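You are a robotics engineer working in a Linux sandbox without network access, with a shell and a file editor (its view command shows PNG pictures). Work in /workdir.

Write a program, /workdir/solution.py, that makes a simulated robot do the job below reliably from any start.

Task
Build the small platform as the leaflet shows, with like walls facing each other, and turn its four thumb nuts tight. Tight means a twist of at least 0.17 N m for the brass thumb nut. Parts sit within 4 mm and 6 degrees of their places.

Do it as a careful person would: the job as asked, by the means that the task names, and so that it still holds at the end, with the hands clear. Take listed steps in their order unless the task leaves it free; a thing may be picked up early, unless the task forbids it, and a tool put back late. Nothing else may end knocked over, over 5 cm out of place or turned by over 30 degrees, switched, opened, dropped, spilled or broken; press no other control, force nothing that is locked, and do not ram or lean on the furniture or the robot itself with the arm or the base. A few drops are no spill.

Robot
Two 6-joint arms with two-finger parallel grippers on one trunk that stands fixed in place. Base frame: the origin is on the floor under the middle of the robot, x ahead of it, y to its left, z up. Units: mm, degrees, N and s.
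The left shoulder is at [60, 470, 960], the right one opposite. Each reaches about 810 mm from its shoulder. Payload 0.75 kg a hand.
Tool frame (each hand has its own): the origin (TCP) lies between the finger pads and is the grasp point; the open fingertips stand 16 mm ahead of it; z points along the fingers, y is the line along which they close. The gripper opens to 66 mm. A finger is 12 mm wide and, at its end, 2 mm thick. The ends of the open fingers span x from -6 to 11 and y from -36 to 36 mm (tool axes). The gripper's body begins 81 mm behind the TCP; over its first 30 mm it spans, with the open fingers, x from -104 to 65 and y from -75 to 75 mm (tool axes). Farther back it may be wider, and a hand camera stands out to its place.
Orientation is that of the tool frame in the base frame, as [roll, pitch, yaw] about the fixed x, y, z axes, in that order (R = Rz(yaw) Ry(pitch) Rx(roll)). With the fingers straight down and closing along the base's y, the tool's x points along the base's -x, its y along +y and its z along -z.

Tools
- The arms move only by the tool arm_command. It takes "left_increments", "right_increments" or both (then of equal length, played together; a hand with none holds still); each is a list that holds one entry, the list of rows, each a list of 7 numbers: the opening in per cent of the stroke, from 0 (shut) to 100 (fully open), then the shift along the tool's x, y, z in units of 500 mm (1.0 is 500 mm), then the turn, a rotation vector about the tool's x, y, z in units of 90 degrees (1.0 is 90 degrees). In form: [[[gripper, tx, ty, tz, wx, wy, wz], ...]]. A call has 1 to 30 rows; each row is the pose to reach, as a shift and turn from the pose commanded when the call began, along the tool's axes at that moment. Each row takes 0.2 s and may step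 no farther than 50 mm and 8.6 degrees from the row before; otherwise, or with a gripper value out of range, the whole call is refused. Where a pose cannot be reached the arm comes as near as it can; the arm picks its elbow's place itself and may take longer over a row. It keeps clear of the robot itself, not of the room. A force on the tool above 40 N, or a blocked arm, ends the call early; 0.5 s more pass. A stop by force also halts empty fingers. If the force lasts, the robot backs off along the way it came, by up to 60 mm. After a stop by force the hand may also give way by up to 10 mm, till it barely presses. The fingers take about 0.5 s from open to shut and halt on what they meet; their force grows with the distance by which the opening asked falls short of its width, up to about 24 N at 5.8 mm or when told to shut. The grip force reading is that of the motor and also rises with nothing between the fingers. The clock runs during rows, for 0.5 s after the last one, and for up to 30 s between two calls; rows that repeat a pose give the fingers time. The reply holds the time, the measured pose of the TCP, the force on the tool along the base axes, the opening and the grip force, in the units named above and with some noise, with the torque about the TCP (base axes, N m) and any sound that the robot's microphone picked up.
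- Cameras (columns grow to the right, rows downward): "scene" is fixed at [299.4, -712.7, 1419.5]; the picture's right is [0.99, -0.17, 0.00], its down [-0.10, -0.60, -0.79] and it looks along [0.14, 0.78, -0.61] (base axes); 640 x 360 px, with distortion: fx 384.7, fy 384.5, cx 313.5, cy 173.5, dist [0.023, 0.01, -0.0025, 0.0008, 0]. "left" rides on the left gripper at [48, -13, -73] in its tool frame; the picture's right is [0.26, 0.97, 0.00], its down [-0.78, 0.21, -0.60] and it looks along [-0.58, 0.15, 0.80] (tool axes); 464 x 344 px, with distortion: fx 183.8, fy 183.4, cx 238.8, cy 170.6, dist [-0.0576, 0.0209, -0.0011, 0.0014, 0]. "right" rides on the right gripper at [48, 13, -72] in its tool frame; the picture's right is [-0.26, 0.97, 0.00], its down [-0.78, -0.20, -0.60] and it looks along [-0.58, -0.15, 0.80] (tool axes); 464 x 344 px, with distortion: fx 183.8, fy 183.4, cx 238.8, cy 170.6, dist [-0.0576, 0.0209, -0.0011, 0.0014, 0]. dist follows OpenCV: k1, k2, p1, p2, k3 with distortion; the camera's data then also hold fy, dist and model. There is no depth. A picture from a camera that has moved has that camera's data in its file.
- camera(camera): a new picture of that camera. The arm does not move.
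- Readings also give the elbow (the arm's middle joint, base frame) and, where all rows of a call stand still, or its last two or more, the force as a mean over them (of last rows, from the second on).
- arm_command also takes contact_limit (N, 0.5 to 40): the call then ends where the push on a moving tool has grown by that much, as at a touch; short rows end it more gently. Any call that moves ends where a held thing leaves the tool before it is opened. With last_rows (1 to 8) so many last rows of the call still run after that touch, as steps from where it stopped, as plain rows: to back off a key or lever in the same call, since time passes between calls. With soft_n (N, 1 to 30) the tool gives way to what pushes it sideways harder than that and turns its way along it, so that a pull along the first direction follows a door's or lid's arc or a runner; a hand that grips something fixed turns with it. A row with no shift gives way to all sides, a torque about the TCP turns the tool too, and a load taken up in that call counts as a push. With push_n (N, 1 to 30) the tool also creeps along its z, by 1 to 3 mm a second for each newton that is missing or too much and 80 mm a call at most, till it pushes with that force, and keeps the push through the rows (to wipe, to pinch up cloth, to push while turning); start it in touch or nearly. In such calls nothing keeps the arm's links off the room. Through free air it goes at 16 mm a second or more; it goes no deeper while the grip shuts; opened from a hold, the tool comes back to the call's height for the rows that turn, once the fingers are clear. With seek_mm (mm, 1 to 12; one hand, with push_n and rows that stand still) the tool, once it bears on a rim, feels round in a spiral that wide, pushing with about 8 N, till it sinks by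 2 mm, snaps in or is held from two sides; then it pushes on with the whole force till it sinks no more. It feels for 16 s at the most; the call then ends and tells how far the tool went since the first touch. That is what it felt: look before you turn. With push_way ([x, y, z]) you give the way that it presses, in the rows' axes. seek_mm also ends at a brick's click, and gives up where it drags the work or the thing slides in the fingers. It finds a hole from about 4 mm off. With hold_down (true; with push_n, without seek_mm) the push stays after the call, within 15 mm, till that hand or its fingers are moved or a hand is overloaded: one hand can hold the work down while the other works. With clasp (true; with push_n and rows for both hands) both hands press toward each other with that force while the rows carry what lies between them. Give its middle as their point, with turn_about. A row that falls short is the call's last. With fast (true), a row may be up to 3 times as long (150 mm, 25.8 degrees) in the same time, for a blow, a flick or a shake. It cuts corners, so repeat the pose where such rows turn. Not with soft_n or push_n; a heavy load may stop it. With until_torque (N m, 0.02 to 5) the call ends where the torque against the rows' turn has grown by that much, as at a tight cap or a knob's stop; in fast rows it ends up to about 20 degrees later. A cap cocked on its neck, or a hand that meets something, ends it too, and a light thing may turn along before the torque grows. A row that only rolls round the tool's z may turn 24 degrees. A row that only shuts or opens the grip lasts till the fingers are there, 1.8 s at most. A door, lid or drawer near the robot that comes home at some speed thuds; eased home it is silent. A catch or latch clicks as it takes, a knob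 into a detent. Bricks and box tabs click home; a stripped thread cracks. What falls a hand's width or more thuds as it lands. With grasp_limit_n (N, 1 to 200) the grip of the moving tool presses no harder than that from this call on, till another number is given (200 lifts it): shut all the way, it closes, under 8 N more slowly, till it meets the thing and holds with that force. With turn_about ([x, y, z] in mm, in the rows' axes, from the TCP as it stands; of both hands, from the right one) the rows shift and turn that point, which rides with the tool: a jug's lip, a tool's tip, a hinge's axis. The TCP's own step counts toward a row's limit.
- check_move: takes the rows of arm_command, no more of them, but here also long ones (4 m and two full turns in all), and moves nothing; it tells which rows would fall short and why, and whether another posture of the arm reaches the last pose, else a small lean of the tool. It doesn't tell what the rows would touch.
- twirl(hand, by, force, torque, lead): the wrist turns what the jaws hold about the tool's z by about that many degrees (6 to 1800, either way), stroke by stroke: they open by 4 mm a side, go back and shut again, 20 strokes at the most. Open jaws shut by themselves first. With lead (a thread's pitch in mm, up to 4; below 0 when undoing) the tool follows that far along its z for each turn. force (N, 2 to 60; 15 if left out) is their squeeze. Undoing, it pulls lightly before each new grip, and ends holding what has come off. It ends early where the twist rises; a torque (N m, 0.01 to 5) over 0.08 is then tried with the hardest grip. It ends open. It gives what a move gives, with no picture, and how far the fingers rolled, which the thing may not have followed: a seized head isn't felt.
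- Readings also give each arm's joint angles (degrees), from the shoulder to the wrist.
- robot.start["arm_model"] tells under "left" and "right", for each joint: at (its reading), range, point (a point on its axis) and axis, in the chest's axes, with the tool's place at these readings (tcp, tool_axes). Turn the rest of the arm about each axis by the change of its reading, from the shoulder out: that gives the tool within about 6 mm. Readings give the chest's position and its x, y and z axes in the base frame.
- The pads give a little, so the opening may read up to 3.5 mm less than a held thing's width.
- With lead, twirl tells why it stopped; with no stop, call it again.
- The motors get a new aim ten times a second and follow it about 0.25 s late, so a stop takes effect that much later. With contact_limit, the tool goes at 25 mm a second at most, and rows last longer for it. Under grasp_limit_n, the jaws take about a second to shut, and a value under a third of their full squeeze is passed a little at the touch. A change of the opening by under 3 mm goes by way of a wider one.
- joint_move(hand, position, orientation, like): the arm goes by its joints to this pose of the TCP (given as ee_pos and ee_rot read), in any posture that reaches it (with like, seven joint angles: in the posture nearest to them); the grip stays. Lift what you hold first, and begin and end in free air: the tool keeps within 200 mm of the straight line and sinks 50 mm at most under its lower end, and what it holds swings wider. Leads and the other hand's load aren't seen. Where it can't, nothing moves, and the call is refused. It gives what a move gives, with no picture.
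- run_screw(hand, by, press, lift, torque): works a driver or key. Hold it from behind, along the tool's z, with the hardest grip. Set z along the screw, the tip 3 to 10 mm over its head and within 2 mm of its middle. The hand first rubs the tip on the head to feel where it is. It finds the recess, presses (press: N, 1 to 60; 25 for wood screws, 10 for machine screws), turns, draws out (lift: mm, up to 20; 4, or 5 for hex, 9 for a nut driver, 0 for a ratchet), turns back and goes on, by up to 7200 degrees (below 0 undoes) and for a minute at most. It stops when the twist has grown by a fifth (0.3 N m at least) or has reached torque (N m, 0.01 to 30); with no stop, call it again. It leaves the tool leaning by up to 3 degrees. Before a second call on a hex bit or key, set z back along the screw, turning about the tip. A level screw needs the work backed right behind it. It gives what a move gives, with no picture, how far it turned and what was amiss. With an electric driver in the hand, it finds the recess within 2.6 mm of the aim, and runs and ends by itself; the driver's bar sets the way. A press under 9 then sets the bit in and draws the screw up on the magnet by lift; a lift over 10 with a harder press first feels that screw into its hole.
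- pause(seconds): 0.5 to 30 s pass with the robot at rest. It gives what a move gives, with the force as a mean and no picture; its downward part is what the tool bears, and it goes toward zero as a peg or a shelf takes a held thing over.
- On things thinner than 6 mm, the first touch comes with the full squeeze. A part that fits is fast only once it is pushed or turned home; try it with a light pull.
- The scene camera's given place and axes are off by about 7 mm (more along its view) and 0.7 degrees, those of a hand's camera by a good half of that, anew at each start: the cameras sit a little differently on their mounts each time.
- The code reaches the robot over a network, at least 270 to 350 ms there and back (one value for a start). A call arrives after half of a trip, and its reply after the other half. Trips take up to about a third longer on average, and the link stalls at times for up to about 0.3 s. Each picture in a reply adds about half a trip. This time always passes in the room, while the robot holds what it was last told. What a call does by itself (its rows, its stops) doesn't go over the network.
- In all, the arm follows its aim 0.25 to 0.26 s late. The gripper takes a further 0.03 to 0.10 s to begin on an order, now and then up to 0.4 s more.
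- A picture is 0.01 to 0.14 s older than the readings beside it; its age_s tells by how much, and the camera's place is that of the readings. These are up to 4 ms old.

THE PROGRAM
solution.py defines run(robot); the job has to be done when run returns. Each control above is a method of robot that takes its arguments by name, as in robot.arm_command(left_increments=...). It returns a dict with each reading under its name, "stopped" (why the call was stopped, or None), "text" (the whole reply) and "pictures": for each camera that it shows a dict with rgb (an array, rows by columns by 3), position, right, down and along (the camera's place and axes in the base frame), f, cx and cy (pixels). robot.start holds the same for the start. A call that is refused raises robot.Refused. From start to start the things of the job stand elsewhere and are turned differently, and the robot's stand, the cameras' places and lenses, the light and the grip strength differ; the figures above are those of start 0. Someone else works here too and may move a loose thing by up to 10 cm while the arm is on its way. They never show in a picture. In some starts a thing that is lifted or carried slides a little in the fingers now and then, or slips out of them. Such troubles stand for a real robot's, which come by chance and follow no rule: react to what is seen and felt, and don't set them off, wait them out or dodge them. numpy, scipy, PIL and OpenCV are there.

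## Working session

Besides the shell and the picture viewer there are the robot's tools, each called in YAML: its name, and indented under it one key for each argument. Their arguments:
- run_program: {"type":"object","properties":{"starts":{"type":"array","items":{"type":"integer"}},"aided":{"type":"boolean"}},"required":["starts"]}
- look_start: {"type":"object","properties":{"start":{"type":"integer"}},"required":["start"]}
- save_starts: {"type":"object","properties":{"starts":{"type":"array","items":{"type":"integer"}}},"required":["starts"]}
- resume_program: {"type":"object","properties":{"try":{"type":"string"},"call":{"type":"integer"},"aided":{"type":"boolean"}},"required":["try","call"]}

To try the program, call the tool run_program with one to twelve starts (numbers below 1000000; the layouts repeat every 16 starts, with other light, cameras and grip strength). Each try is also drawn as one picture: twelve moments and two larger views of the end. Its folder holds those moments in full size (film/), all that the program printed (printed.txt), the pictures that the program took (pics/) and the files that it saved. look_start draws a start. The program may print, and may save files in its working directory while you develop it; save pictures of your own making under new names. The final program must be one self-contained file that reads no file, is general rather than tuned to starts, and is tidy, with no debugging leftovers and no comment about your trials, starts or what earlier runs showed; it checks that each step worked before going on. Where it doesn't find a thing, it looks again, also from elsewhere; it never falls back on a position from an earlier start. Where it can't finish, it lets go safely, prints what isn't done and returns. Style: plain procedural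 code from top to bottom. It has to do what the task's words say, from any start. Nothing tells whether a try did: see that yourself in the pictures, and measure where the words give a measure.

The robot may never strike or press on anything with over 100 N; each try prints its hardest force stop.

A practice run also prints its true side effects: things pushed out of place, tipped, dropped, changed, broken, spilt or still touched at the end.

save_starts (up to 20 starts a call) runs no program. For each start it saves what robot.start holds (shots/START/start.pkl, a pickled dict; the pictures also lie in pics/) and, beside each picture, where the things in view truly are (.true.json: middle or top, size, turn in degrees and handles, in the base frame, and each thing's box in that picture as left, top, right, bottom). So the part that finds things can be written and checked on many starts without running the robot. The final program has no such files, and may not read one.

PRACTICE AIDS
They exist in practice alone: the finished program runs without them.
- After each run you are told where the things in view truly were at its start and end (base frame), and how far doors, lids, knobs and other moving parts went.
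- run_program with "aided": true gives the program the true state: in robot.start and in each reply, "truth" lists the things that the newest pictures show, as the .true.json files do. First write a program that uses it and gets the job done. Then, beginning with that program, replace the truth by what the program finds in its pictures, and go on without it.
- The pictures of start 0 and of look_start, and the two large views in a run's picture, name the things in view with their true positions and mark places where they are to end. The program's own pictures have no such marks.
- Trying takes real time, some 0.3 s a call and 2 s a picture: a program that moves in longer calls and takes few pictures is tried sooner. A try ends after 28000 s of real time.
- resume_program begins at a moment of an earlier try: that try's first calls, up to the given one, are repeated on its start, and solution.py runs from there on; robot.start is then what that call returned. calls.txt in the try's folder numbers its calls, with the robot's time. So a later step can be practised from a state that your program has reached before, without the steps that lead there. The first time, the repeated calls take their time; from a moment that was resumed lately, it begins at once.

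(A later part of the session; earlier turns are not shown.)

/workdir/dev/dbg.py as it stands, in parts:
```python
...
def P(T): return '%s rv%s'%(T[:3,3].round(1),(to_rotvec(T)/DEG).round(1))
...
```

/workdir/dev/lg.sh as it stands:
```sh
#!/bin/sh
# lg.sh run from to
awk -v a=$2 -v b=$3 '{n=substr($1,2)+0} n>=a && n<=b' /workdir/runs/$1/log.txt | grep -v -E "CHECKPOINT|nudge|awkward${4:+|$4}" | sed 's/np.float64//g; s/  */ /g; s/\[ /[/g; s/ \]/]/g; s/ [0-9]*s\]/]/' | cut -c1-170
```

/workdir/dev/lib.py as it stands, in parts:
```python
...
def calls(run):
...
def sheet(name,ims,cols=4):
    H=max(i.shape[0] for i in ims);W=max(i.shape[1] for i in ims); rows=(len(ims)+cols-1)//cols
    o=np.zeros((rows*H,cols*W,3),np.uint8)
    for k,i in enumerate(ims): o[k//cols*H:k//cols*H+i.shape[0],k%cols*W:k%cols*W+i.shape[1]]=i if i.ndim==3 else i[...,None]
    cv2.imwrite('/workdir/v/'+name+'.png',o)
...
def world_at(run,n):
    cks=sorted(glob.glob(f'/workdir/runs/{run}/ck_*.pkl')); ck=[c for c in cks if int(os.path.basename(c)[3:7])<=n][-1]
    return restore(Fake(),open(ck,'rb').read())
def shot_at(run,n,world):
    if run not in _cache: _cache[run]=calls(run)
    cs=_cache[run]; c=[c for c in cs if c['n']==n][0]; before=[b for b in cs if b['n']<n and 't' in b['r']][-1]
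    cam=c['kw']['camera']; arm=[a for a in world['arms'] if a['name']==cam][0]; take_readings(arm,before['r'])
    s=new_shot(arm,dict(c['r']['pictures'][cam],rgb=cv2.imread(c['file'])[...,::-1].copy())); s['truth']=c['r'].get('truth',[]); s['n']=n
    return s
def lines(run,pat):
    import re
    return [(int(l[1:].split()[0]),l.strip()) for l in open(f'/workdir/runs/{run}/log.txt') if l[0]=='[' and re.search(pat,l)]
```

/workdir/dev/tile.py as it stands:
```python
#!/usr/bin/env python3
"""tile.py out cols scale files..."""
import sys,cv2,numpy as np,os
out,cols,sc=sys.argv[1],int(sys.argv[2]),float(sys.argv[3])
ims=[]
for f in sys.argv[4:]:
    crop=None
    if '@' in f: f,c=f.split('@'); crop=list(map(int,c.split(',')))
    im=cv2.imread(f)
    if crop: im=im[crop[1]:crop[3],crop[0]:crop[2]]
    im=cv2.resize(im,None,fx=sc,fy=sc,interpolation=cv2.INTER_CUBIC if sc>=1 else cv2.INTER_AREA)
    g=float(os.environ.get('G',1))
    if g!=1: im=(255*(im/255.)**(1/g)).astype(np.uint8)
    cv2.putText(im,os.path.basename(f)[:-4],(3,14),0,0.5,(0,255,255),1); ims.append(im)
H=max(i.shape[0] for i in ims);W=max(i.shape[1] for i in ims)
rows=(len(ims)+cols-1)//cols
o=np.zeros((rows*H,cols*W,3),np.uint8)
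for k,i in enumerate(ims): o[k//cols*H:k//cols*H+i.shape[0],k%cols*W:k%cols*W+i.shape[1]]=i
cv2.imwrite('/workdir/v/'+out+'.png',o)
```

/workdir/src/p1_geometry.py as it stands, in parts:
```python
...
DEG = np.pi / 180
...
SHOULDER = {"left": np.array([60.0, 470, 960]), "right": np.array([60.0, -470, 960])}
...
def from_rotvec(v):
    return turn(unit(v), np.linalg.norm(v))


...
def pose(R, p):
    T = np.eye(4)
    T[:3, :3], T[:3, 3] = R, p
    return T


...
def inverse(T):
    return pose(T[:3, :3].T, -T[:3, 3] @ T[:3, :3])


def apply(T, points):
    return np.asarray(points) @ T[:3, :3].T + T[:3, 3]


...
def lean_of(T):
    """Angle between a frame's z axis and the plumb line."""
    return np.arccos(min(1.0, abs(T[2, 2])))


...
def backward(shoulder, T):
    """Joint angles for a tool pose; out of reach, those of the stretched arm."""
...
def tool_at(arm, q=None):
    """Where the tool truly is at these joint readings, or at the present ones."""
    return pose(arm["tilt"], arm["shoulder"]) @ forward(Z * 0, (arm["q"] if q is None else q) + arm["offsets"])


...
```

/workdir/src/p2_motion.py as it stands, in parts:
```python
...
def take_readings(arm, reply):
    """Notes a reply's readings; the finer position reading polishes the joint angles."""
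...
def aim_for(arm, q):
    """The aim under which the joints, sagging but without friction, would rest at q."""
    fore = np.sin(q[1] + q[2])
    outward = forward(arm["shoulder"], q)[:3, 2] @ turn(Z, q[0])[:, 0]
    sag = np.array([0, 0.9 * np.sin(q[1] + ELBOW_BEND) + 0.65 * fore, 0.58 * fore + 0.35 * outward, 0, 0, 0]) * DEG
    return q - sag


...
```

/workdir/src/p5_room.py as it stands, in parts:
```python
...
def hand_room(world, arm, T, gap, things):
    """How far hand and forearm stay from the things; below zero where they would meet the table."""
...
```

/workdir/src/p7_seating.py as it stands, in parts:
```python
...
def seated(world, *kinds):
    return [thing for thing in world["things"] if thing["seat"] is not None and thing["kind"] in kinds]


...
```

View /workdir/v/t.png

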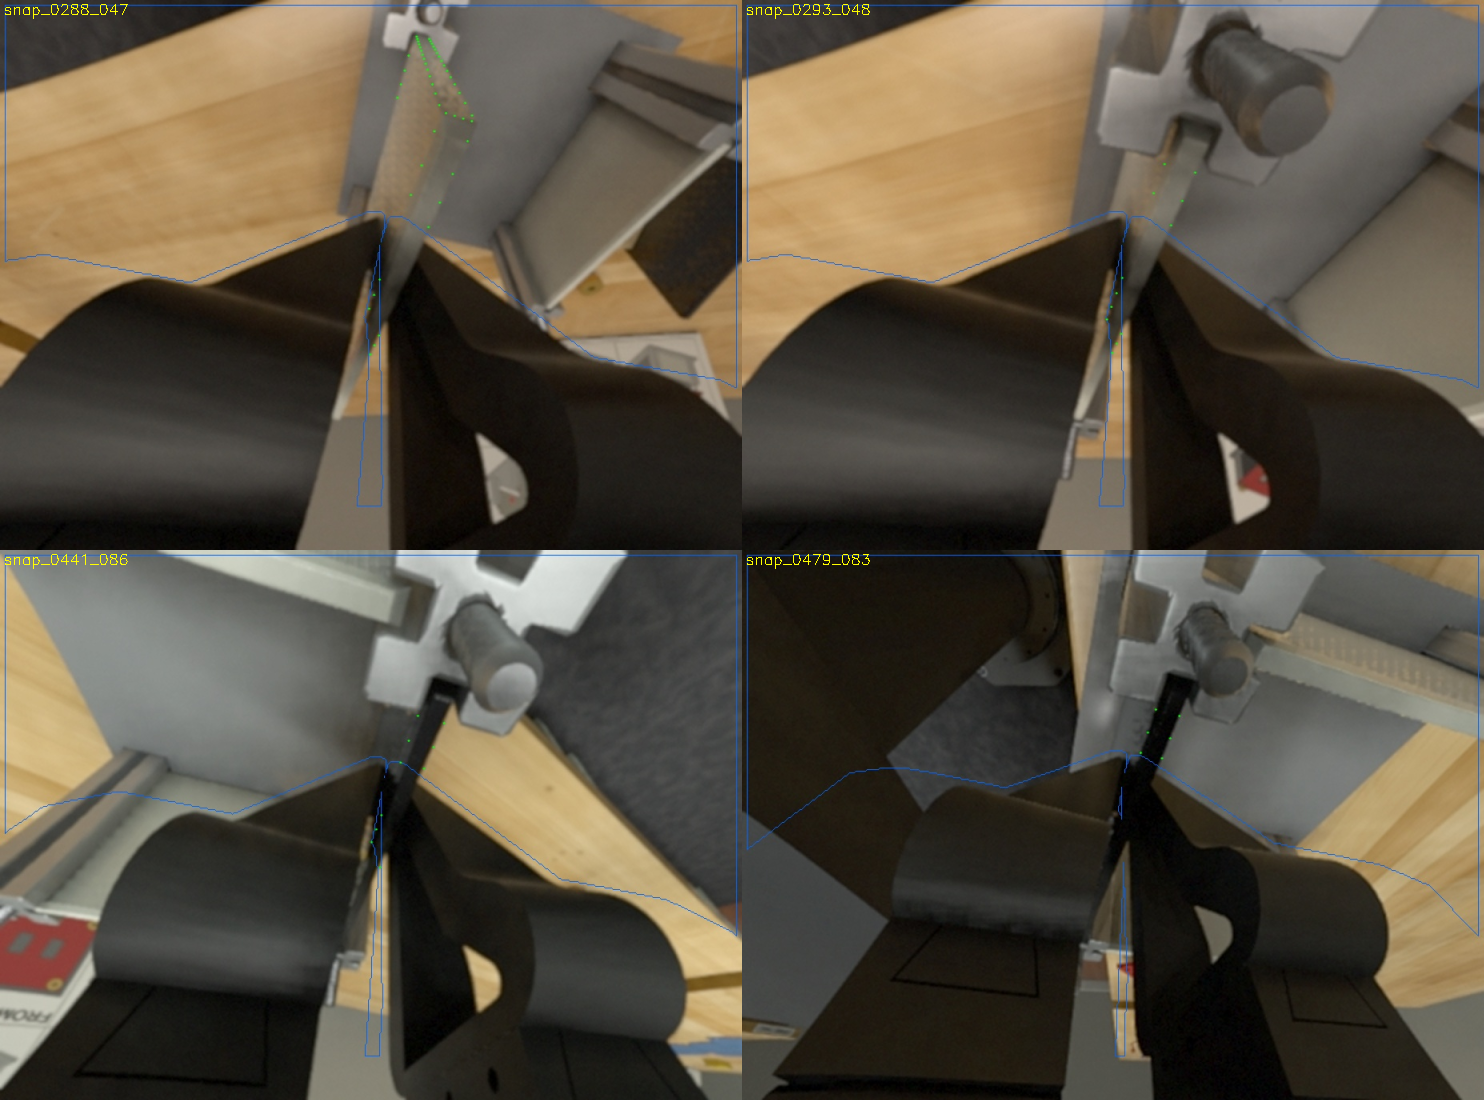

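```bash
cd /workdir && dev/lg.sh 024_start0 405 482 "hint|TEXT" | sed 's/STOPPED.*row/STOP row/; s/(left hand.*//' ; dev/lg.sh 024_start1 245 270 "hint|TEXT" | sed 's/STOPPED.*in row/STOP row/; s/(left hand.*//'
```

```text
[406] grip 0.82 [-0.8 0.7 0.1] rv[0.6 0.4 0.5] gap 4.2 T(-2.9 1.4 -1.0 y-51 t2)
[406] base 222 0.82 [0.2 0.3 0.] rv[0. 0. 0.1]
[408] over [0.47 0.41 5.3] [0.8 0.1 0.7]
[410] touch [-0.8 0.51 -2.42] [-2. 1.5 7.5]
[411] grip 0.81 [0.1 -0.3 -0.1] rv[-0.2 0.1 -0.2] gap 4.2 T(-2.4 1.3 -1.0 y-52 t2)
[411] first -2.2
[413] grip 0.79 0.79 [-0.7 -0.5 -0.1] rv[-0.4 0.6 -0.2] gap 4.3 T(-2.4 0.7 -1.2 y-52 t2)
[413] second -2.4 [-3.3 4.6 12.7]
[416] grip 0.83 [-0.7 1. 0.1] rv[0.8 0.3 0.4] gap 4.2 T(-3.0 0.9 -0.6 y-51 t2)
[416] base 219 0.83 [0. 0.2 0.] rv[0. 0. -0.]
[419] over [-0.68 -0.08 3.01] [-1.4 -0.4 0.5]
[421] touch [-1.36 -0.38 -4.4] [0.7 -0.4 3.8]
[422] grip 0.77 0.77 [-3.1 0.2 -1.1] rv[0.1 2.9 0.1] gap 4.2 T(-2.3 0.9 -1.0 y-52 t4)
[422] first -2.3
[424] grip 0.75 0.8 [-3.8 -0. -1.7] rv[-0.1 2.8 0.2] gap 4.2 T(-2.3 1.1 -1.7 y-52 t5)
[424] second -4.4 [2.3 -2.3 4.2]
[425] down 62 [9.27 -12.59 78.61] [4.8 -6.1 8.7]
[426] grip 0.31 0.48 0.8 [-17.7 0.6 6.5] rv[0.5 15.5 0.1] gap 4.2 T(-1.8 0.1 5.6 y-52 t17)
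[427] ease [0.64 -1.54 92.17] [3.9 -3.9 -1.3]
[428] down 62 [0.84 -1.51 63.25] [1.8 -1.2 0.7]
[429] down 34 [0.26 0.04 34.25] [0.4 -1.2 0.9]
[430] down 6 [1.44 -0.75 9.54] [-1.7 2.7 7.1]
[431] STOP row's line, as far along
[432] down -3 [1.63 -0.7 9.26] [-1. 0.4 -0.7]
[433] grip 0.57 0.54 [-1.1 -0.6 -3.4] rv[-0.4 1. -0.1] gap 4.2 T(-3.2 1.6 2.4 y-52 t1)
[434] STOP row's line, as far along
[435] ease [0.69 -0.2 6.32] [-0.1 0.5 1.6]
[436] grip 0.55 0.55 [1.9 -0.1 0.8] rv[-0.2 -1.6 0.1] gap 4.2 T(-3.1 1.7 2.6 y-52 t0)
[437] STOP row's line, as far along
[438] down -3 [2.89 -2.91 6.8] [-1.6 2.1 2.1]
[439] grip 0.56 0.56 [-0.7 -0. -0.3] rv[0. 0.6 -0.1] gap 4.2 T(-3.1 2.0 1.9 y-52 t0)
[440] STOP row's line, as far along
[441] ease [2.96 -2. 6.26] [-0.1 0. -0.3]
[442] grip 0.54 0.57 [0.6 0. 0.4] rv[-0. -0.5 0.] gap 4.2 T(-2.8 1.7 3.1 y-52 t1)
[442] TROUBLE in seat the panel does not go all the way down
[449] locate right 3 0.77 [424.7 128.9 740.] rv[0. 0. 37.8] moved [0.4 -0.6 0.] rv[0. 0. -0.5] T(-3.3 0.9 0.0 y128 t0)
[453] grip 0.89 [-1.1 0.3 0.1] rv[0.3 0. 0.1] gap 4.2 T(-2.9 2.4 2.9 y-53 t2)
[453] base 198 0.88 [0.4 -0.7 0.] rv[0. 0. 0.1]
[455] over [-0.23 -0.44 4.38] [0.6 -0.4 1.]
[457] touch [-1.65 1.04 -6.38] [-0.5 1. 0.1]
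[458] grip 0.9 [-1.7 -0.3 -1.5] rv[-0.1 1.2 0.] gap 4.2 T(-4.4 3.2 0.7 y-53 t1)
[458] first -6.0
[460] grip 0.95 [-0.2 0. -0.] rv[-0. 0.1 0.1] gap 4.2 T(-4.6 2.9 1.0 y-53 t0)
[460] second -10.3 [-0.5 0.1 0.5]
[461] down 56 [-0.6 0.8 53.9] [-0.5 1.8 2.1]
[462] down 24 [-0.18 0.91 22.59] [-1.4 2.8 1.3]
[463] down 6 [0.09 1.17 6.34] [-2.6 2.5 4.5]
[464] STOP row's line, as far along
[465] down -3 [1.07 0.26 5.87] [-0.3 -0.1 0.1]
[466] grip 0.52 0.56 [0.5 -0.1 0.8] rv[-0.1 -0.4 -0.3] gap 4.2 T(-3.4 3.1 2.1 y-53 t1)
[467] STOP row's line, as far alon
[468] ease [3.68 -1.1 5.94] [-1. -0.4 0.5]
[469] grip 0.51 0.55 [0.3 0. 0.3] rv[0. -0.2 -0.] gap 4.2 T(-3.4 2.7 2.7 y-53 t0)
[470] STOP row's line, as far along
[471] down -3 [3.35 -2.2 6.52] [-1.2 0.6 -0.4]
[472] grip 0.57 0.54 [-0.6 0. -0.3] rv[0. 0.5 -0.] gap 4.2 T(-3.9 2.4 1.7 y-53 t0)
[473] STOP row's line, as far along
[474] ease [3.29 -1.58 6.61] [-0.1 0. -0.5]
[475] grip 0.57 0.56 [0.1 0. 0.] rv[-0. -0.1 0.] gap 4.2 T(-3.7 2.5 2.1 y-53 t0)
[476] STOP row's line, as far along
[477] down -3 [3.32 -2.37 6.68] [-1.6 1.4 0.2]
[478] grip 0.57 0.54 [-0.5 -0. -0.3] rv[0. 0.4 -0.] gap 4.2 T(-3.8 2.3 1.9 y-53 t0)
[479] STOP row's line, as far along
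[480] ease [3.11 -1.77 7.07] [1.3 -0.1 -0.7]
[481] grip 0.58 0.53 [0. 0. -0.] rv[-0. -0. 0.] gap 4.2 T(-3.2 2.3 1.6 y-53 t1)
[481] TROUBLE in seat the panel does not go all the way down
[245] grip 0.72 0.71 [-0.2 -0.5 1.4] rv[-0.3 -0.6 0.1] gap 3.8 T(2.0 -5.9 19.4 y-1 t3)
[245] base 376 0.88 [-0.5 0.4 0.] rv[0. 0. -0.1]
[248] over [-0.57 0.37 3.98] [-0.1 0.3 0.1]
[250] touch [-1.41 0.39 -5.93] [-0.3 1.3 -0.2]
[251] grip 0.64 0.63 [-0.4 -0.2 1.5] rv[-0.1 -0.3 0.3] gap 3.8 T(1.3 -5.9 21.1 y-1 t2)
[251] first -4.3
[253] grip 0.63 0.61 [0.7 -0.1 0.7] rv[0.1 -0.6 -0.2] gap 3.8 T(1.6 -5.9 22.0 y-1 t2)
[253] second -5.8 [0.2 -1. 0.7]
[254] down 60 [-1.36 -1.47 63.52] [0.3 -0.8 1.2]
[255] down 34 [-0.42 -1.08 36.57] [0.1 -0.2 1.5]
[256] STOP row 9 
[257] down 7 [1.57 -1.44 21.66] [-0.4 -1.1 -0.1]
[258] grip 0.53 0.58 [0. 0.8 0.2] rv[0.6 0.5 -0.2] gap 3.8 T(3.1 -5.8 21.3 y-1 t1)
[259] ease [1.72 -1.48 21.93] [2.4 -2.8 5.5]
[260] STOP row 5 
[261] down 6 [1.98 -1.23 21.95] [0.5 -0.4 -1.2]
[262] grip 0.49 0.6 [-13. 0.1 -2.3] rv[0. 4.5 0.2] gap 3.8 T(-6.4 -5.5 18.9 y-1 t0)
[263] ease [-6.22 -0.84 19.6] [-2.4 1.2 3.7]
[264] STOP row 5 
[265] down 6 [-6.62 0.47 19.8] [-0.7 2.1 -0.9]
[266] grip 0.66 0.61 [-0.3 -0.1 0.3] rv[-0. 0.6 -0.2] gap 3.8 T(-4.7 -6.0 19.6 y-1 t1)
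[267] ease [-5.24 -1.24 20.08] [-4.9 3.8 10.7]
[268] down 6 [-5.07 -1.76 20.1] [-8.4 6.3 17.7]
[269] grip 0.65 0.73 [-5.6 0.2 -17.8] rv[0.3 3.3 -0.2] gap 3.8 T(-7.5 -5.7 2.7 y-1 t1)
[270] ease [-8.25 -1.49 2.72] [-3. -0.5 0.6]
[270] TROUBLE in seat the panel does not go all the way down
```

```bash
cd /workdir && dev/lg.sh 024_start0 385 404 "hint|TEXT"; dev/lg.sh 024_start1 232 244 "hint|TEXT"; python3 dev/tile.py t 2 0.8 runs/024_start0/snap_0460* runs/024_start0/snap_0472* runs/024_start1/snap_0242* runs/024_start1/snap_0251*; python3 - <<'EOF'
exec(open('/workdir/dev/lib.py').read())
w=world_at('024_start0',472)
for n in (433,472):
    s=shot_at('024_start0',n,w); a=s['arm']; T=tool_at(a)
    print([(t['name'],t['centre'],t['tilt']) for t in s['truth'] if 'wall' in t['name']], P(T), lean_of(T)/DEG)
    for t in seated(w,'post','rod'): print(t['kind'],round(hand_room(w,a,T,4,[t]),1),apply(inverse(T),apply(t['T'],Z*t['size'][2])))
EOF
```

```text
[386] over [-0.44 0.73 4.77] [0.1 0.1 0.7]
[388] touch [-1.81 1.01 -2.65] [-2.9 0.9 4.2]
[389] grip 0.81 [-1.6 0.1 -0.9] rv[-0.1 1.5 -0.] gap 4.2 T(-2.5 1.2 -1.0 y-52 t3)
[389] first -1.6
[391] grip 0.8 0.81 [-5.4 0.1 -1.4] rv[0. 4.5 0.1] gap 4.2 T(-2.8 0.8 -1.6 y-52 t5)
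[391] second -2.6 [1.6 -1.3 3.8]
[394] grip 0.8 0.8 [-0.8 0. 0.6] rv[0.1 0.2 -0.1] gap 4.2 T(-3.1 0.7 -0.5 y-52 t1)
[394] base 225 0.83 [0. 0.4 0.] rv[0. 0. -0.]
[398] over [-0.01 -0.81 5.03] [1.4 0.1 -0.9]
[400] touch [-0.41 0.73 -2.55] [-2.2 1.6 7.2]
[401] grip 0.8 [-0.8 -0.7 -0.4] rv[-0.6 0.8 -0.3] gap 4.2 T(-2.3 1.7 -1.5 y-53 t2)
[401] first -2.0
[403] grip 0.79 0.79 [-1.1 -0.4 -0.3] rv[-0.3 1. -0.4] gap 4.3 T(-1.9 1.6 -1.7 y-52 t2)
[403] second -2.4 [-1.2 2.1 7.4]
[233] locate left 3 0.85 [329.5 53.8 740.] rv[0. 0. 88.6] moved [0.3 -0.8 0.] rv[0. 0. -0.1] T(3.5 -6.2 0.0 y179 t0)
[233] inspect post 0.83 [0.27 -0.4 -0.33] T(4.0 -6.8 -0.3 y-91 t0)
[233] plan panel [(2.5), (2.5)]
[236] pick panel left 10 [506.5 309.9 748.] rv[0. 0. -9.7] 0.88 [-1.7 -0.4 0.] rv[0. 0. 0.3] T(4.7 -7.2 0.5 y-9 t0)
[240] shut 3.8 [-0.94 0.4 0.37]
[242] grip 0.69 0.69 [-3.9 0.1 1.3] rv[-0.3 2.5 0.] gap 3.8 T(5.1 -7.0 17.2 y-9 t1)
[('white wall panel', [375.0, 86.0, 801.0], 0), ('black wall panel', [535.0, 401.0, 795.0], 0), ('black wall panel', [536.0, 321.0, 795.0], 0), ('white wall panel', [481.0, 169.0, 805.0], 1)] [465.3 186.8 835.9] rv[ 61.6 127.6 -23.4] 40.82231675665401
rod 3.5 [ 14.86  -0.55 -56.55]
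rod 64.5 [  15.5  -135.55  -55.83]
rod 140.0 [ -86.66 -135.56   32.41]
rod 71.8 [-87.3   -0.57  31.69]
post 63.7 [  27.92 -135.41  -41.46]
post -0.5 [ 27.28  -0.42 -42.18]
post 128.4 [ -74.24 -135.43   46.79]
post 62.3 [-74.88  -0.43  46.07]
[('white wall panel', [376.0, 86.0, 801.0], 0), ('black wall panel', [535.0, 401.0, 795.0], 0), ('black wall panel', [536.0, 321.0, 795.0], 0), ('white wall panel', [485.0, 166.0, 806.0], 0)] [469.1 183.8 835.9] rv[ 62.3 126.4 -23.1] 41.44310580161495
rod 2.5 [ 17.71  -1.8  -59.85]
rod 64.7 [  16.07 -136.79  -59.47]
rod 137.9 [ -85.11 -135.31   29.88]
rod 67.0 [-83.48  -0.32  29.5 ]
post 63.7 [  28.65 -136.9   -45.23]
post 0.2 [ 30.29  -1.91 -45.61]
post 126.5 [ -72.54 -135.42   44.13]
post 57.5 [-70.9   -0.43  43.75]
```

View /workdir/v/t.png

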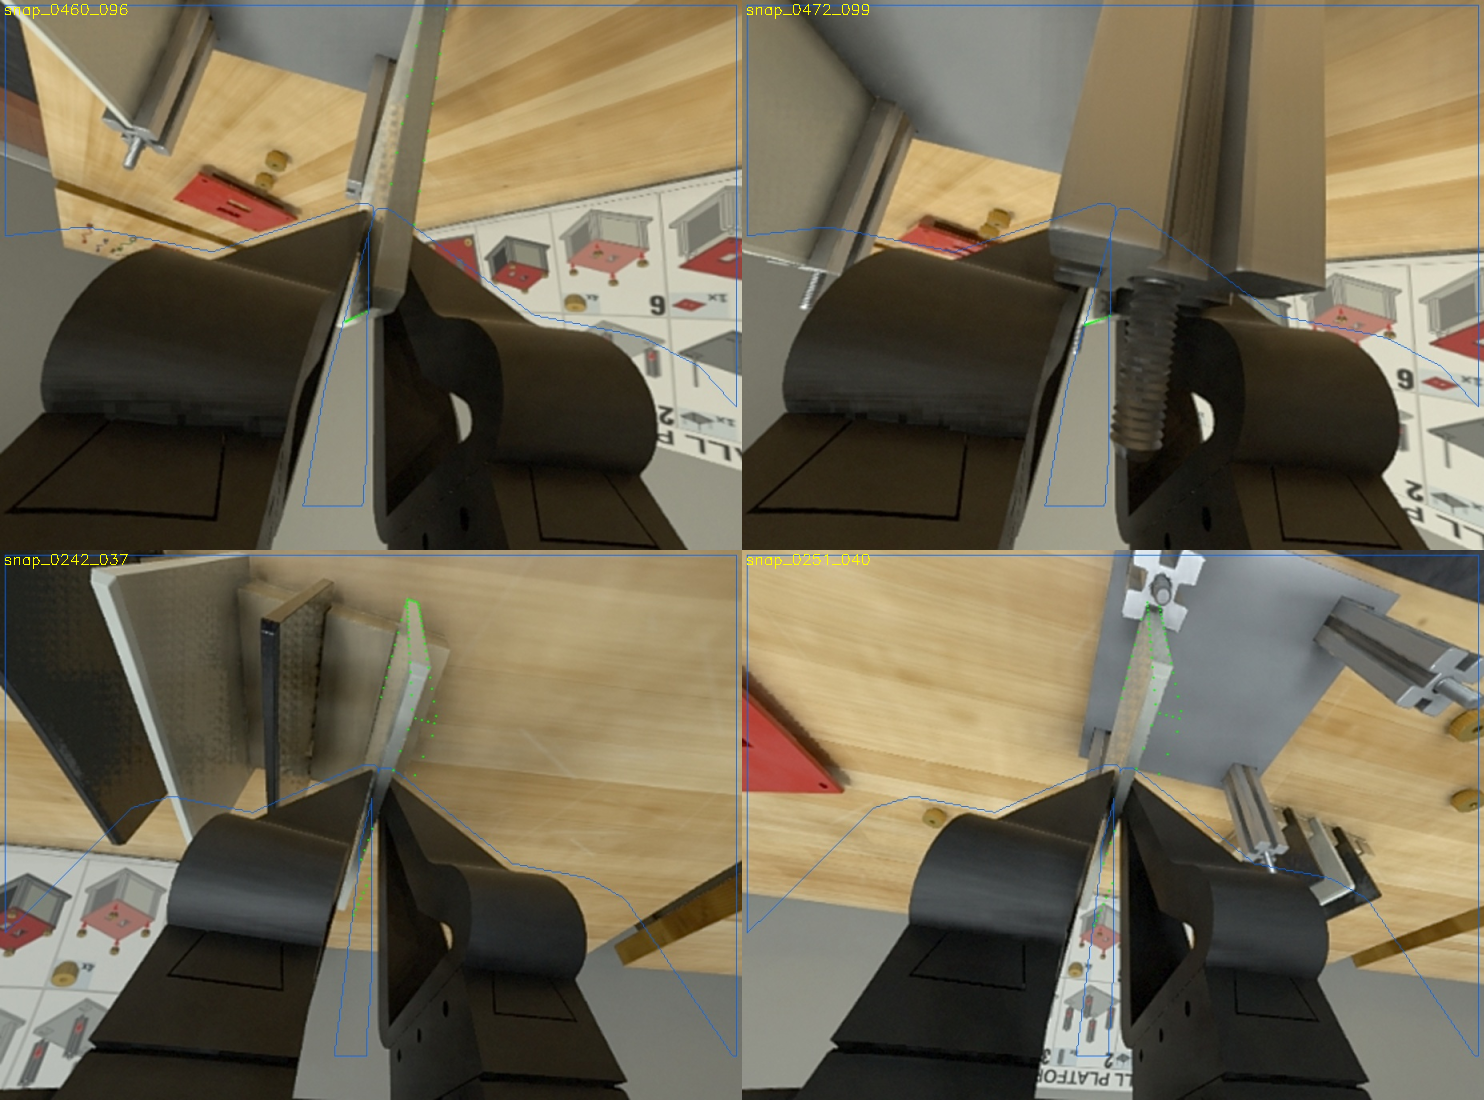

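```bash
cd /workdir && dev/lg.sh 024_start0 365 384 "hint|TEXT"; for s in 0 1 2 3 4 5 9 13; do echo "$s: $(grep -E 'pick|first|second|inspect' runs/024_start$s/log.txt | awk '$3=="pick"{printf " | %s%s%s",substr($4,1,2),substr($5,1,1),$6} $3=="first"{printf " %d",$4} $3=="second"{printf "/%d",$4} $3=="inspect"{printf " i%s",$5}')"; done
```

```text
[365] pick panel left 10 [532. 362.4 748.] rv[0. 0. 1.] 0.88 [-1.3 -0.3 0.] rv[0. 0. 0.4] T(-4.3 1.1 0.5 y1 t0)
[369] shut 4.2 [-1.26 0.64 0.99]
[371] grip 0.85 [0.8 0.7 -0.2] rv[0.3 -0.5 -0.4] gap 4.2 T(-3.7 1.1 -0.1 y1 t0)
[374] grip 0.82 [0.1 0.2 -0.2] rv[0.1 0.1 -0.1] gap 4.2 T(-3.0 1.6 -0.4 y-52 t1)
[374] base 251 0.84 [-0.9 -0.9 0.] rv[0. 0. 0.]
[376] over [0.05 0.12 5.67] [0.1 -0.3 -0.1]
[378] touch [-1.43 2.32 -2.51] [-3.8 3.4 4.7]
[379] grip 0.82 [-0.1 -0.2 -0.2] rv[-0.1 0.2 -0.4] gap 4.2 T(-2.5 1.3 -0.2 y-52 t1)
[379] first -2.2
[381] grip 0.8 0.8 [0.2 -0.8 -0.1] rv[-0.6 -0.1 -0.4] gap 4.2 T(-2.8 1.4 -0.7 y-52 t1)
[381] second -2.9 [-4.4 5.1 12.4]
[384] grip 0.78 0.78 [-0.8 0.5 0.3] rv[0.4 0.4 0.6] gap 4.2 T(-2.3 1.1 -0.7 y-51 t1)
[384] base 256 0.82 [0.3 -0.3 0.] rv[0. 0. -0.1]
0:  | por20 | nul0 | por0 | pol50 | nul0 | pol0 -6/-10 i0.81 | pol20 -7/-9 i0.8 | por20 -4/-8 i0.8 | por40 -4/-9 i0.75 | pal10 -1/-2 -4/-8 i0.83 | pal10 -2/-2 -1/-2 -2/-2 -2/-2 -2/-4 -6/-10 -6/-10 i0.85 | pal10 -5/-9 i0.76 | pal10 -6/-11 i0.74 | plr40 -8/-11 i0.88 | nul0 -3/-5 i0.84 | nur24 -4/-5 i0.73 | nul12 | nul12 -3/-3 i0.39 | nur36 -1/-3 -7/-7 i0.23
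1:  | nul0 | por0 -7/-9 i0.8 | por10 -7/-10 i0.81 | por30 -8/-10 i0.85 | pol30 -6/-11 i0.83 | pal10 -4/-5 -4/-9 i0.84 | pal10 -5/-10 i0.85 | pal10 -4/-8 i0.75 | pal10 -4/-10 i0.76 | plr10 -8/-9 i0.93 | nur0 0 -1/-1 -4/-5 i0.85 | nul0 -4/-5 i0.86 | nul0 -2/-2 -1/-1 -2/-3 -2/-2 -4/-5 i0.81 | nur12 -4/-4 i0.36 | nur12 | nur12 | nur12 | nur12 | nur12
2:  | por0 | pol0 | pol0 -7/-10 i0.86 | por10 -6/-9 i0.81 | por10 -5/-9 i0.79 | pol20 -6/-9 i0.83 | pal10 -5/-7 i0.86 | pal10 -8/-12 i0.8 | pal10 -6/-7 i0.78 | pal10 -7/-7 i0.73 | plr20 -7/-10 i0.89 | nur0 -6/-3 -1/-1 -6/-4 i0.77 | nul0 -5/-6 i0.82 | nul0 -6/-5 i0.84 | nur36 -6/-5 i0.25 | nur24 0 -5/-5 i0.54 i0.86 i0.9 i0.92
3:  | nul0 | por0 -4/-8 i0.83 | por0 -5/-8 i0.82 | pol10 -6/-8 i0.72 | por30 -4/-9 i0.81 | pal10 -2/-4 i0.74 | pal10 -7/-9 -7/-9 -6/-9 | pal10 -5/-9 -6/-8 -5/-8 | pal10 -5/-8 -5/-7 -7/-8 | pal10 -6/-9 -6/-8 i0.68 | pal10 -5/-9 i0.58 | pal10 -5/-12 -6/-13 -4/-11 | pal10 -5/-11 i0.68 | plr10 -6/-10 i0.89 | nul0 -4/-4 i0.8 | nul12 -5/-5 i0.73 | nur12 -5/-6 i0.82 | nur24 -5/-6 i0.79 i0.94 i0.85 i0.8 i0.83
4:  | por10 | por50 | nul0 | nul0 | nul0 | nul0 | por0 -5/-9 i0.84 | por10 -8/-9 i0.85 | por20 -5/-8 i0.86 | por30 -8/-9 i0.83 | pal10 -5/-10 i0.75 | pal10 -2/-8 i0.89 | pal10 -5/-9 -4/-9 -4/-7 | pal10 -5/-7 -4/-8 -4/-8 | pal10 -4/-8 -5/-9 i0.68 | pal20 -1/-7 -4/-10 -3/-6 | pal20 -5/-8 -6/-8 -4/-9 | pal20 -4/-8 -6/-7 -3/-8
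5:  | pol0 | nur12 | nur12 | por0 -9/-10 i0.83 | pol10 -6/-10 i0.77 | por10 -4/-8 i0.8 | por30 -4/-10 i0.78 | pal10 -6/-9 i0.81 | pal10 -6/-11 i0.78 | pal10 -5/-10 i0.69 | pal10 -5/-9 i0.69 | plr10 -7/-8 i0.88 | nur0 -4/-5 i0.76 | nul0 -5/-5 i0.78 | nul0 -6/-5 i0.8 | nur0 -5/-5 i0.83 i0.85 i0.83 i0.82 i0.87
9:  | por0 -8/-9 i0.8 | por0 -6/-10 i0.79 | por30 -7/-9 i0.79 | por30 -8/-9 i0.79 | pal10 -6/-9 i0.74 | pal10 -7/-8 i0.85 | pal10 -4/-8 i0.62 | pal10 -5/-8 i0.68 | plr10 -5/-9 i0.89 | nul0 -4/-5 i0.77 | nur0 -4/-4 i0.79 | nur0 -3/-4 i0.85 | nul0 -4/-5 i0.79 i0.88 i0.85 i0.88 i0.83
13:  | nul0 | pol60 | pol0 -6/-8 i0.76 | por0 -6/-8 i0.83 | por20 -5/-11 i0.65 | por30 -7/-9 i0.83 | pal10 -6/-7 -4/-8 -2/-2 -4/-8 i0.71 | pal10 -3/-7 -5/-8 i0.73 | pal10 -5/-9 -5/-9 -5/-10 | pal10 -4/-10 -5/-10 -4/-9 | pal10 -5/-9 -5/-7 -5/-9 | pal10 -6/-10 -3/-9 -5/-9
```

```bash
cd /workdir && python3 - <<'EOF'
exec(open('/workdir/dev/lib.py').read())
cs=calls('024_start0'); ims=[]
for c in cs:
    if c['n'] in (379,389,401,411,422,458):
        im=cv2.imread(c['file'])[0:110,200:330]; ims.append(cv2.resize(im,None,fx=4,fy=4,interpolation=cv2.INTER_CUBIC))
        print(c['n'],[(t['name'][:7],t['centre'],t['yaw'],t['tilt']) for t in c['r']['truth'] if ('post' in t['name'] and t['centre'][0]>430) or 'base' in t['name'] or t['centre'][2]>880 and 'wall' in t['name']])
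sheet('t',ims,3)
EOF
```

```text
379 [('platfor', [427.0, 128.0, 805.0], 128.0, 0), ('slotted', [438.0, 223.0, 800.0], -52.0, 1), ('slotted', [522.0, 116.0, 800.0], 130.0, 0), ('white w', [478.0, 171.0, 895.0], -52.0, 1)]
389 [('platfor', [427.0, 128.0, 805.0], 128.0, 0), ('slotted', [439.0, 222.0, 800.0], -52.0, 0), ('slotted', [523.0, 116.0, 800.0], 130.0, 0), ('white w', [478.0, 170.0, 895.0], -52.0, 3)]
401 [('platfor', [427.0, 128.0, 805.0], 128.0, 0), ('slotted', [439.0, 223.0, 800.0], -52.0, 0), ('slotted', [523.0, 116.0, 800.0], 129.0, 0), ('white w', [479.0, 171.0, 896.0], -53.0, 2)]
411 [('platfor', [427.0, 128.0, 805.0], 128.0, 0), ('slotted', [439.0, 222.0, 800.0], -52.0, 0), ('slotted', [523.0, 116.0, 800.0], 129.0, 0), ('white w', [477.0, 169.0, 896.0], -52.0, 2)]
422 [('platfor', [427.0, 128.0, 805.0], 128.0, 0), ('slotted', [439.0, 222.0, 800.0], -52.0, 0), ('slotted', [523.0, 116.0, 800.0], 129.0, 0), ('white w', [479.0, 169.0, 893.0], -52.0, 4)]
458 [('platfor', [428.0, 128.0, 805.0], 128.0, 0), ('slotted', [440.0, 222.0, 800.0], -52.0, 0), ('slotted', [523.0, 115.0, 800.0], 129.0, 0), ('white w', [481.0, 168.0, 889.0], -53.0, 1)]
```

View /workdir/v/t.png

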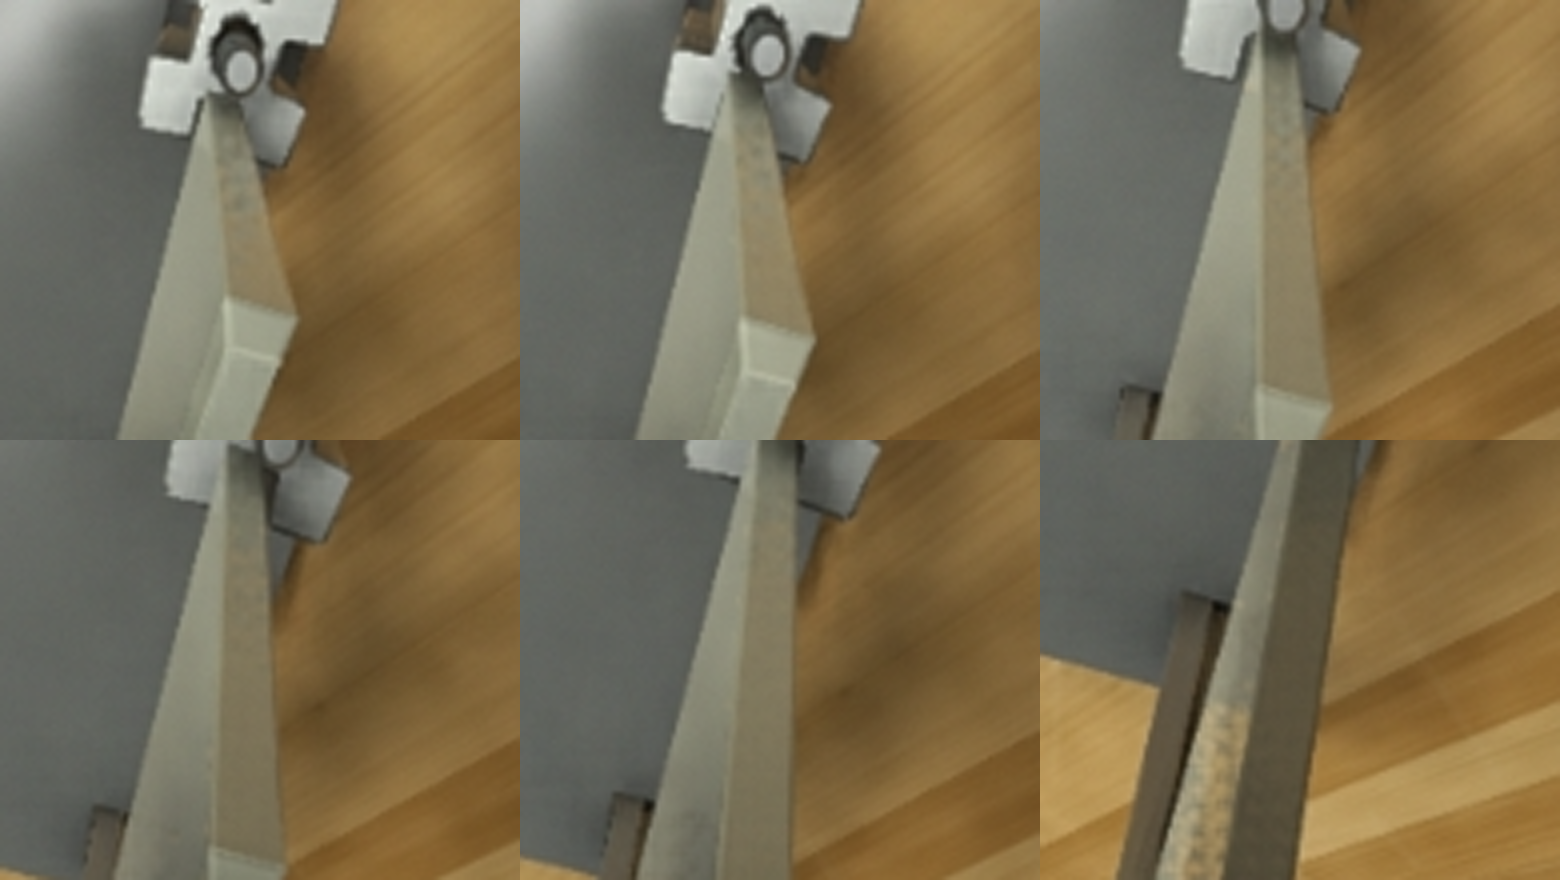

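```bash
cd /workdir && cat > dev/f1.py <<'EOF'
exec(open('/workdir/dev/lib.py').read())
def moves(run):
    C={}; prev={}; out=[]
    for c in calls(run):
        kw,r=c['kw'],c['r']
        if 't' not in r: continue
        for name,side in(('left',-1),('right',1)):
            sh=SHOULDER[name]; a={'name':name,'side':side,'held':None,'shoulder':sh}; take_readings(a,r); q=a['q']
            if c['name']=='joint_move' and kw['hand']==name: C[name]=pose(Rotation.from_euler('xyz',kw['orientation'],degrees=True).as_matrix(),kw['position'])
            elif name+'_increments' in kw:
                rows=np.array(kw[name+'_increments'][0]); Ts=[C[name]@pose(from_rotvec(row[4:]*90*DEG),row[1:4]*500) for row in rows]; C[name]=Ts[-1]
                out.append(dict(n=c['n'],aims=np.array([backward(sh,T) for T in Ts])/DEG,q0=prev[name]/DEG,q=q/DEG,rest=aim_for(a,q)/DEG,gently='contact_limit' in kw,stopped=r['stopped'],name=name))
            prev[name]=q
    return out
if __name__=='__main__':
    D=[];E=[]
    for s in (0,1,2,3,4,5,9,13):
        run='024_start%d'%s; ms={m['n']:m for m in moves(run)}
        firsts=dict(lines(run,'  first'))
        for n,l in lines(run,'  touch'):
            if n+1 in firsts and float(firsts[n+1].split()[-1])<-4 and n-1 in ms:
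                m=ms[n]; D.append(np.r_[m['aims'][-1]-m['rest'],m['q']-ms[n-1]['q0']])
        for n,l in lines(run,'  down [2-9][0-9]'):
            if n in ms: m=ms[n]; E.append(np.r_[m['aims'][-1]-m['rest'],m['q']-m['q0']])
    for D in (np.array(D),np.array(E)):
        print(len(D),'aim-rest mean',D[:,:6].mean(0),'sd',D[:,:6].std(0),'\n  moved',D[:,6:].mean(0),D[:,6:].std(0))
EOF
python3 dev/f1.py
```

```text
125 aim-rest mean [ 0.11  0.35  0.21 -0.02 -0.   -0.02] sd [0.18 0.34 0.19 0.18 0.27 0.13] 
  moved [-0.    0.42  1.36  0.01 -1.55  0.02] [0.09 0.37 0.5  0.33 0.33 0.54]
244 aim-rest mean [ 0.    0.66  0.5   0.02 -0.24 -0.03] sd [0.21 0.17 0.27 0.27 0.28 0.35] 
  moved [ 0.    1.75  2.82 -0.34 -4.52  0.37] [0.07 0.71 0.8  2.03 0.6  2.28]
```

```bash
cd /workdir && dev/lg.sh 024_start1 601 634 "hint|TEXT|locate"; dev/lg.sh 024_start2 580 612 "hint|TEXT|locate"; dev/lg.sh 024_start4 98 112 "hint|TEXT|locate"; ls runs/024_start1 | grep -E "snap_06[012]"; ls runs/024_start2 | grep -E "snap_0(58|59|60)"
```

```text
[604] pick nut right 12 [556.7 -206.9 740.] rv[0. 0. 8.4] 0.63 [-1.5 -0.2 0.] rv[0. 0. 0.] T(-0.7 -8.3 0.0 y-97 t0)
[609] shut 22.1 [0.02 0.25 0.94]
[611] grip 0.74 0.83 [6.6 -0. -3.6] rv[0. -6.4 0.1] gap 22.1 T(5.4 -8.6 -4.2 y-97 t1)
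[614] grip 0.79 0.87 [1. -0.1 -3.3] rv[-0.1 -1.3 -0.1] gap 22.1 T(2.9 -1.2 -5.7 y-15 t6)
[614] base 413 0.81 [-0.3 0.6 0.] rv[0. 0. -0.]
[616] over [0.17 0.55 5.13] [1.3 1.8 0.6]
[618] touch [-0.18 -0.04 -4.36] [-1.8 -3.3 1.2]
[619] grip 0.88 [0.1 -0.1 -0.1] rv[-0.1 -0.5 -0.] gap 22.1 T(2.6 -1.3 -5.4 y-16 t8)
[619] first -4.3
[621] grip 0.89 [0. -0. 0.] rv[0. -0.2 -0.] gap 22.1 T(3.0 -1.0 -5.3 y-16 t8)
[621] second -4.1 [-4.4 -5.1 -1.]
[622] down -3 [1.17 0.68 2.5] [-4.7 -6. 1.5]
[623] grip 0.88 [0. -0. 0.] rv[0. -0.1 -0.] gap 22.1 T(2.9 -0.7 -5.5 y-15 t8)
[624] ease [1.32 0.91 2.35] [-4. -4. 5.]
[625] grip 0.87 [0.1 0. -0.] rv[0. -0.1 0.] gap 22.1 T(3.0 -1.5 -5.7 y-16 t8)
[633] inspect nut 0.36 [-0.34 -1.18 5.8] T(137.8 -8.3 5.8 y58 t0)
[633] TROUBLE a nut does not sit in its place
[580] inspect nut 0.84 [0.01 0.42 0.21] T(1.2 -1.4 0.2 y90 t0)
[580] plan nut [(8.8)]
[584] pick nut right 36 [666.9 -159.1 740.] rv[0. 0. 21.5] 0.71 [-0.3 0.5 0.] rv[0. 0. 0.] T(-0.5 -0.7 0.0 y-138 t0)
[589] shut 22.5 [-0.88 -0.79 -0.7]
[591] grip 0.78 0.85 [8.3 -0.6 -3.4] rv[0.3 -2. -0.3] gap 22.5 T(8.1 1.2 -3.5 y-138 t1)
[594] grip 0.85 [0.2 -0.1 -0.2] rv[-0. -0.2 -0.1] gap 22.5 T(3.0 6.7 -3.1 y-86 t3)
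[594] base 281 0.81 [-0.1 0. 0.] rv[0. 0. 0.]
[597] over [0.38 -0.53 5.36] [0.9 0. 1.2]
[599] touch [0.86 -2.57 -6.4] [0.3 -0.8 1.1]
[600] grip 0.82 [-0. 0. 0.] rv[0. -0.3 0.] gap 22.5 T(2.9 6.3 -3.4 y-86 t3)
[600] first -6.3
[602] grip 0.85 [-0.2 0. 0.1] rv[-0. 0.1 0.] gap 22.5 T(2.9 5.8 -2.9 y-86 t3)
[602] second -5.8 [-2.9 -3.4 -1.2]
[603] down -3 [0.41 -2.22 -0.22] [-3.5 -7.2 5.7]
[604] grip 0.86 [0. -0. 0.] rv[0. -0.1 -0.] gap 22.5 T(3.5 6.7 -3.2 y-86 t3)
[612] inspect nut 0.25 [-0.52 -0.66 0.06] T(6.5 32.2 116.1 y48 t140)
[612] TROUBLE a nut does not sit in its place
[98] grip 0.96 [-0. -0. 0.1] rv[-0. 0.1 -0.] gap 24.6 T(-5.0 -0.6 0.2 y-170 t1)
[101] put [590. -380. 740.] rv[0. 0. -80.4] stands 0.94 [-2.3 1.7 0.] rv[0. 0. 0.2]
[101] pull plan 17.9 [[460.0, 57.0], [291.0, 81.0], [276.0, -73.0]] [349.1 -11.5 740.] rv[0. 0. 85.]
[105] pick nut left 0 [326.9 124.8 740.] rv[0. 0. -68.4] 0.87 [-0.6 -0.4 0.] rv[0. 0. 0.] T(-4.7 0.2 0.0 y-174 t0)
[109] shut 0.2 [0.06 -0.25 0.82]
[111] TROUBLE the nut is not in the fingers
snap_0604_125.jpg
snap_0611_126.jpg
snap_0614_127.jpg
snap_0614_128.jpg
snap_0619_129.jpg
snap_0621_130.jpg
snap_0623_131.jpg
snap_0625_132.jpg
snap_0584_111.jpg
snap_0591_112.jpg
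snap_0594_113.jpg
snap_0594_114.jpg
snap_0600_115.jpg
snap_0602_116.jpg
snap_0604_117.jpg
```

```bash
cd /workdir; python3 dev/tile.py t 3 2 runs/024_start1/snap_0611*@340,130,590,350 runs/024_start1/snap_0614_127*@340,130,590,350 runs/024_start2/snap_0591*@340,130,590,350 runs/024_start5/snap_0090*@340,130,590,350 runs/024_start5/snap_0092*@340,130,590,350 runs/024_start5/snap_0111*@340,130,590,350; python3 - <<'EOF'
exec(open('/workdir/dev/lib.py').read())
for c in calls('024_start4')[103:113]:
    print(c['n'],c['name'],c['r'].get('t'),[t['centre'] for t in c['r'].get('truth',[]) if 'nut' in t['name']] if c['name']=='camera' else c['r']['left_ee_pos'])
EOF
```

```text
104 joint_move 248.6 [329.6, 118.6, 833.1]
105 camera None [[419.0, 223.0, 748.0], [354.0, 226.0, 748.0], [331.0, 125.0, 748.0], [367.0, 68.0, 748.0]]
106 arm_command 250.7 [330.2, 118.9, 809.5]
107 arm_command 254.2 [330.8, 117.0, 764.5]
108 arm_command 255.5 [330.4, 117.9, 762.2]
109 arm_command 256.8 [330.0, 118.2, 762.1]
110 arm_command 259.1 [329.3, 119.9, 795.1]
111 camera None [[419.0, 223.0, 748.0], [354.0, 226.0, 748.0], [316.0, 64.0, 748.0], [367.0, 68.0, 748.0]]
112 arm_command 260.9 [329.8, 119.0, 795.5]
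113 arm_command 265.8 [292.2, 469.0, 1053.6][ WARN:0@0.008] global loadsave.cpp:275 findDecoder imread_('runs/024_start1/snap_0611*'): can't open/read file: check file path/integrity
Traceback (most recent call last):
  File "/workdir/dev/tile.py", line 10, in <module>
    if crop: im=im[crop[1]:crop[3],crop[0]:crop[2]]
                ~~^^^^^^^^^^^^^^^^^^^^^^^^^^^^^^^^^
TypeError: 'NoneType' object is not subscriptable
```

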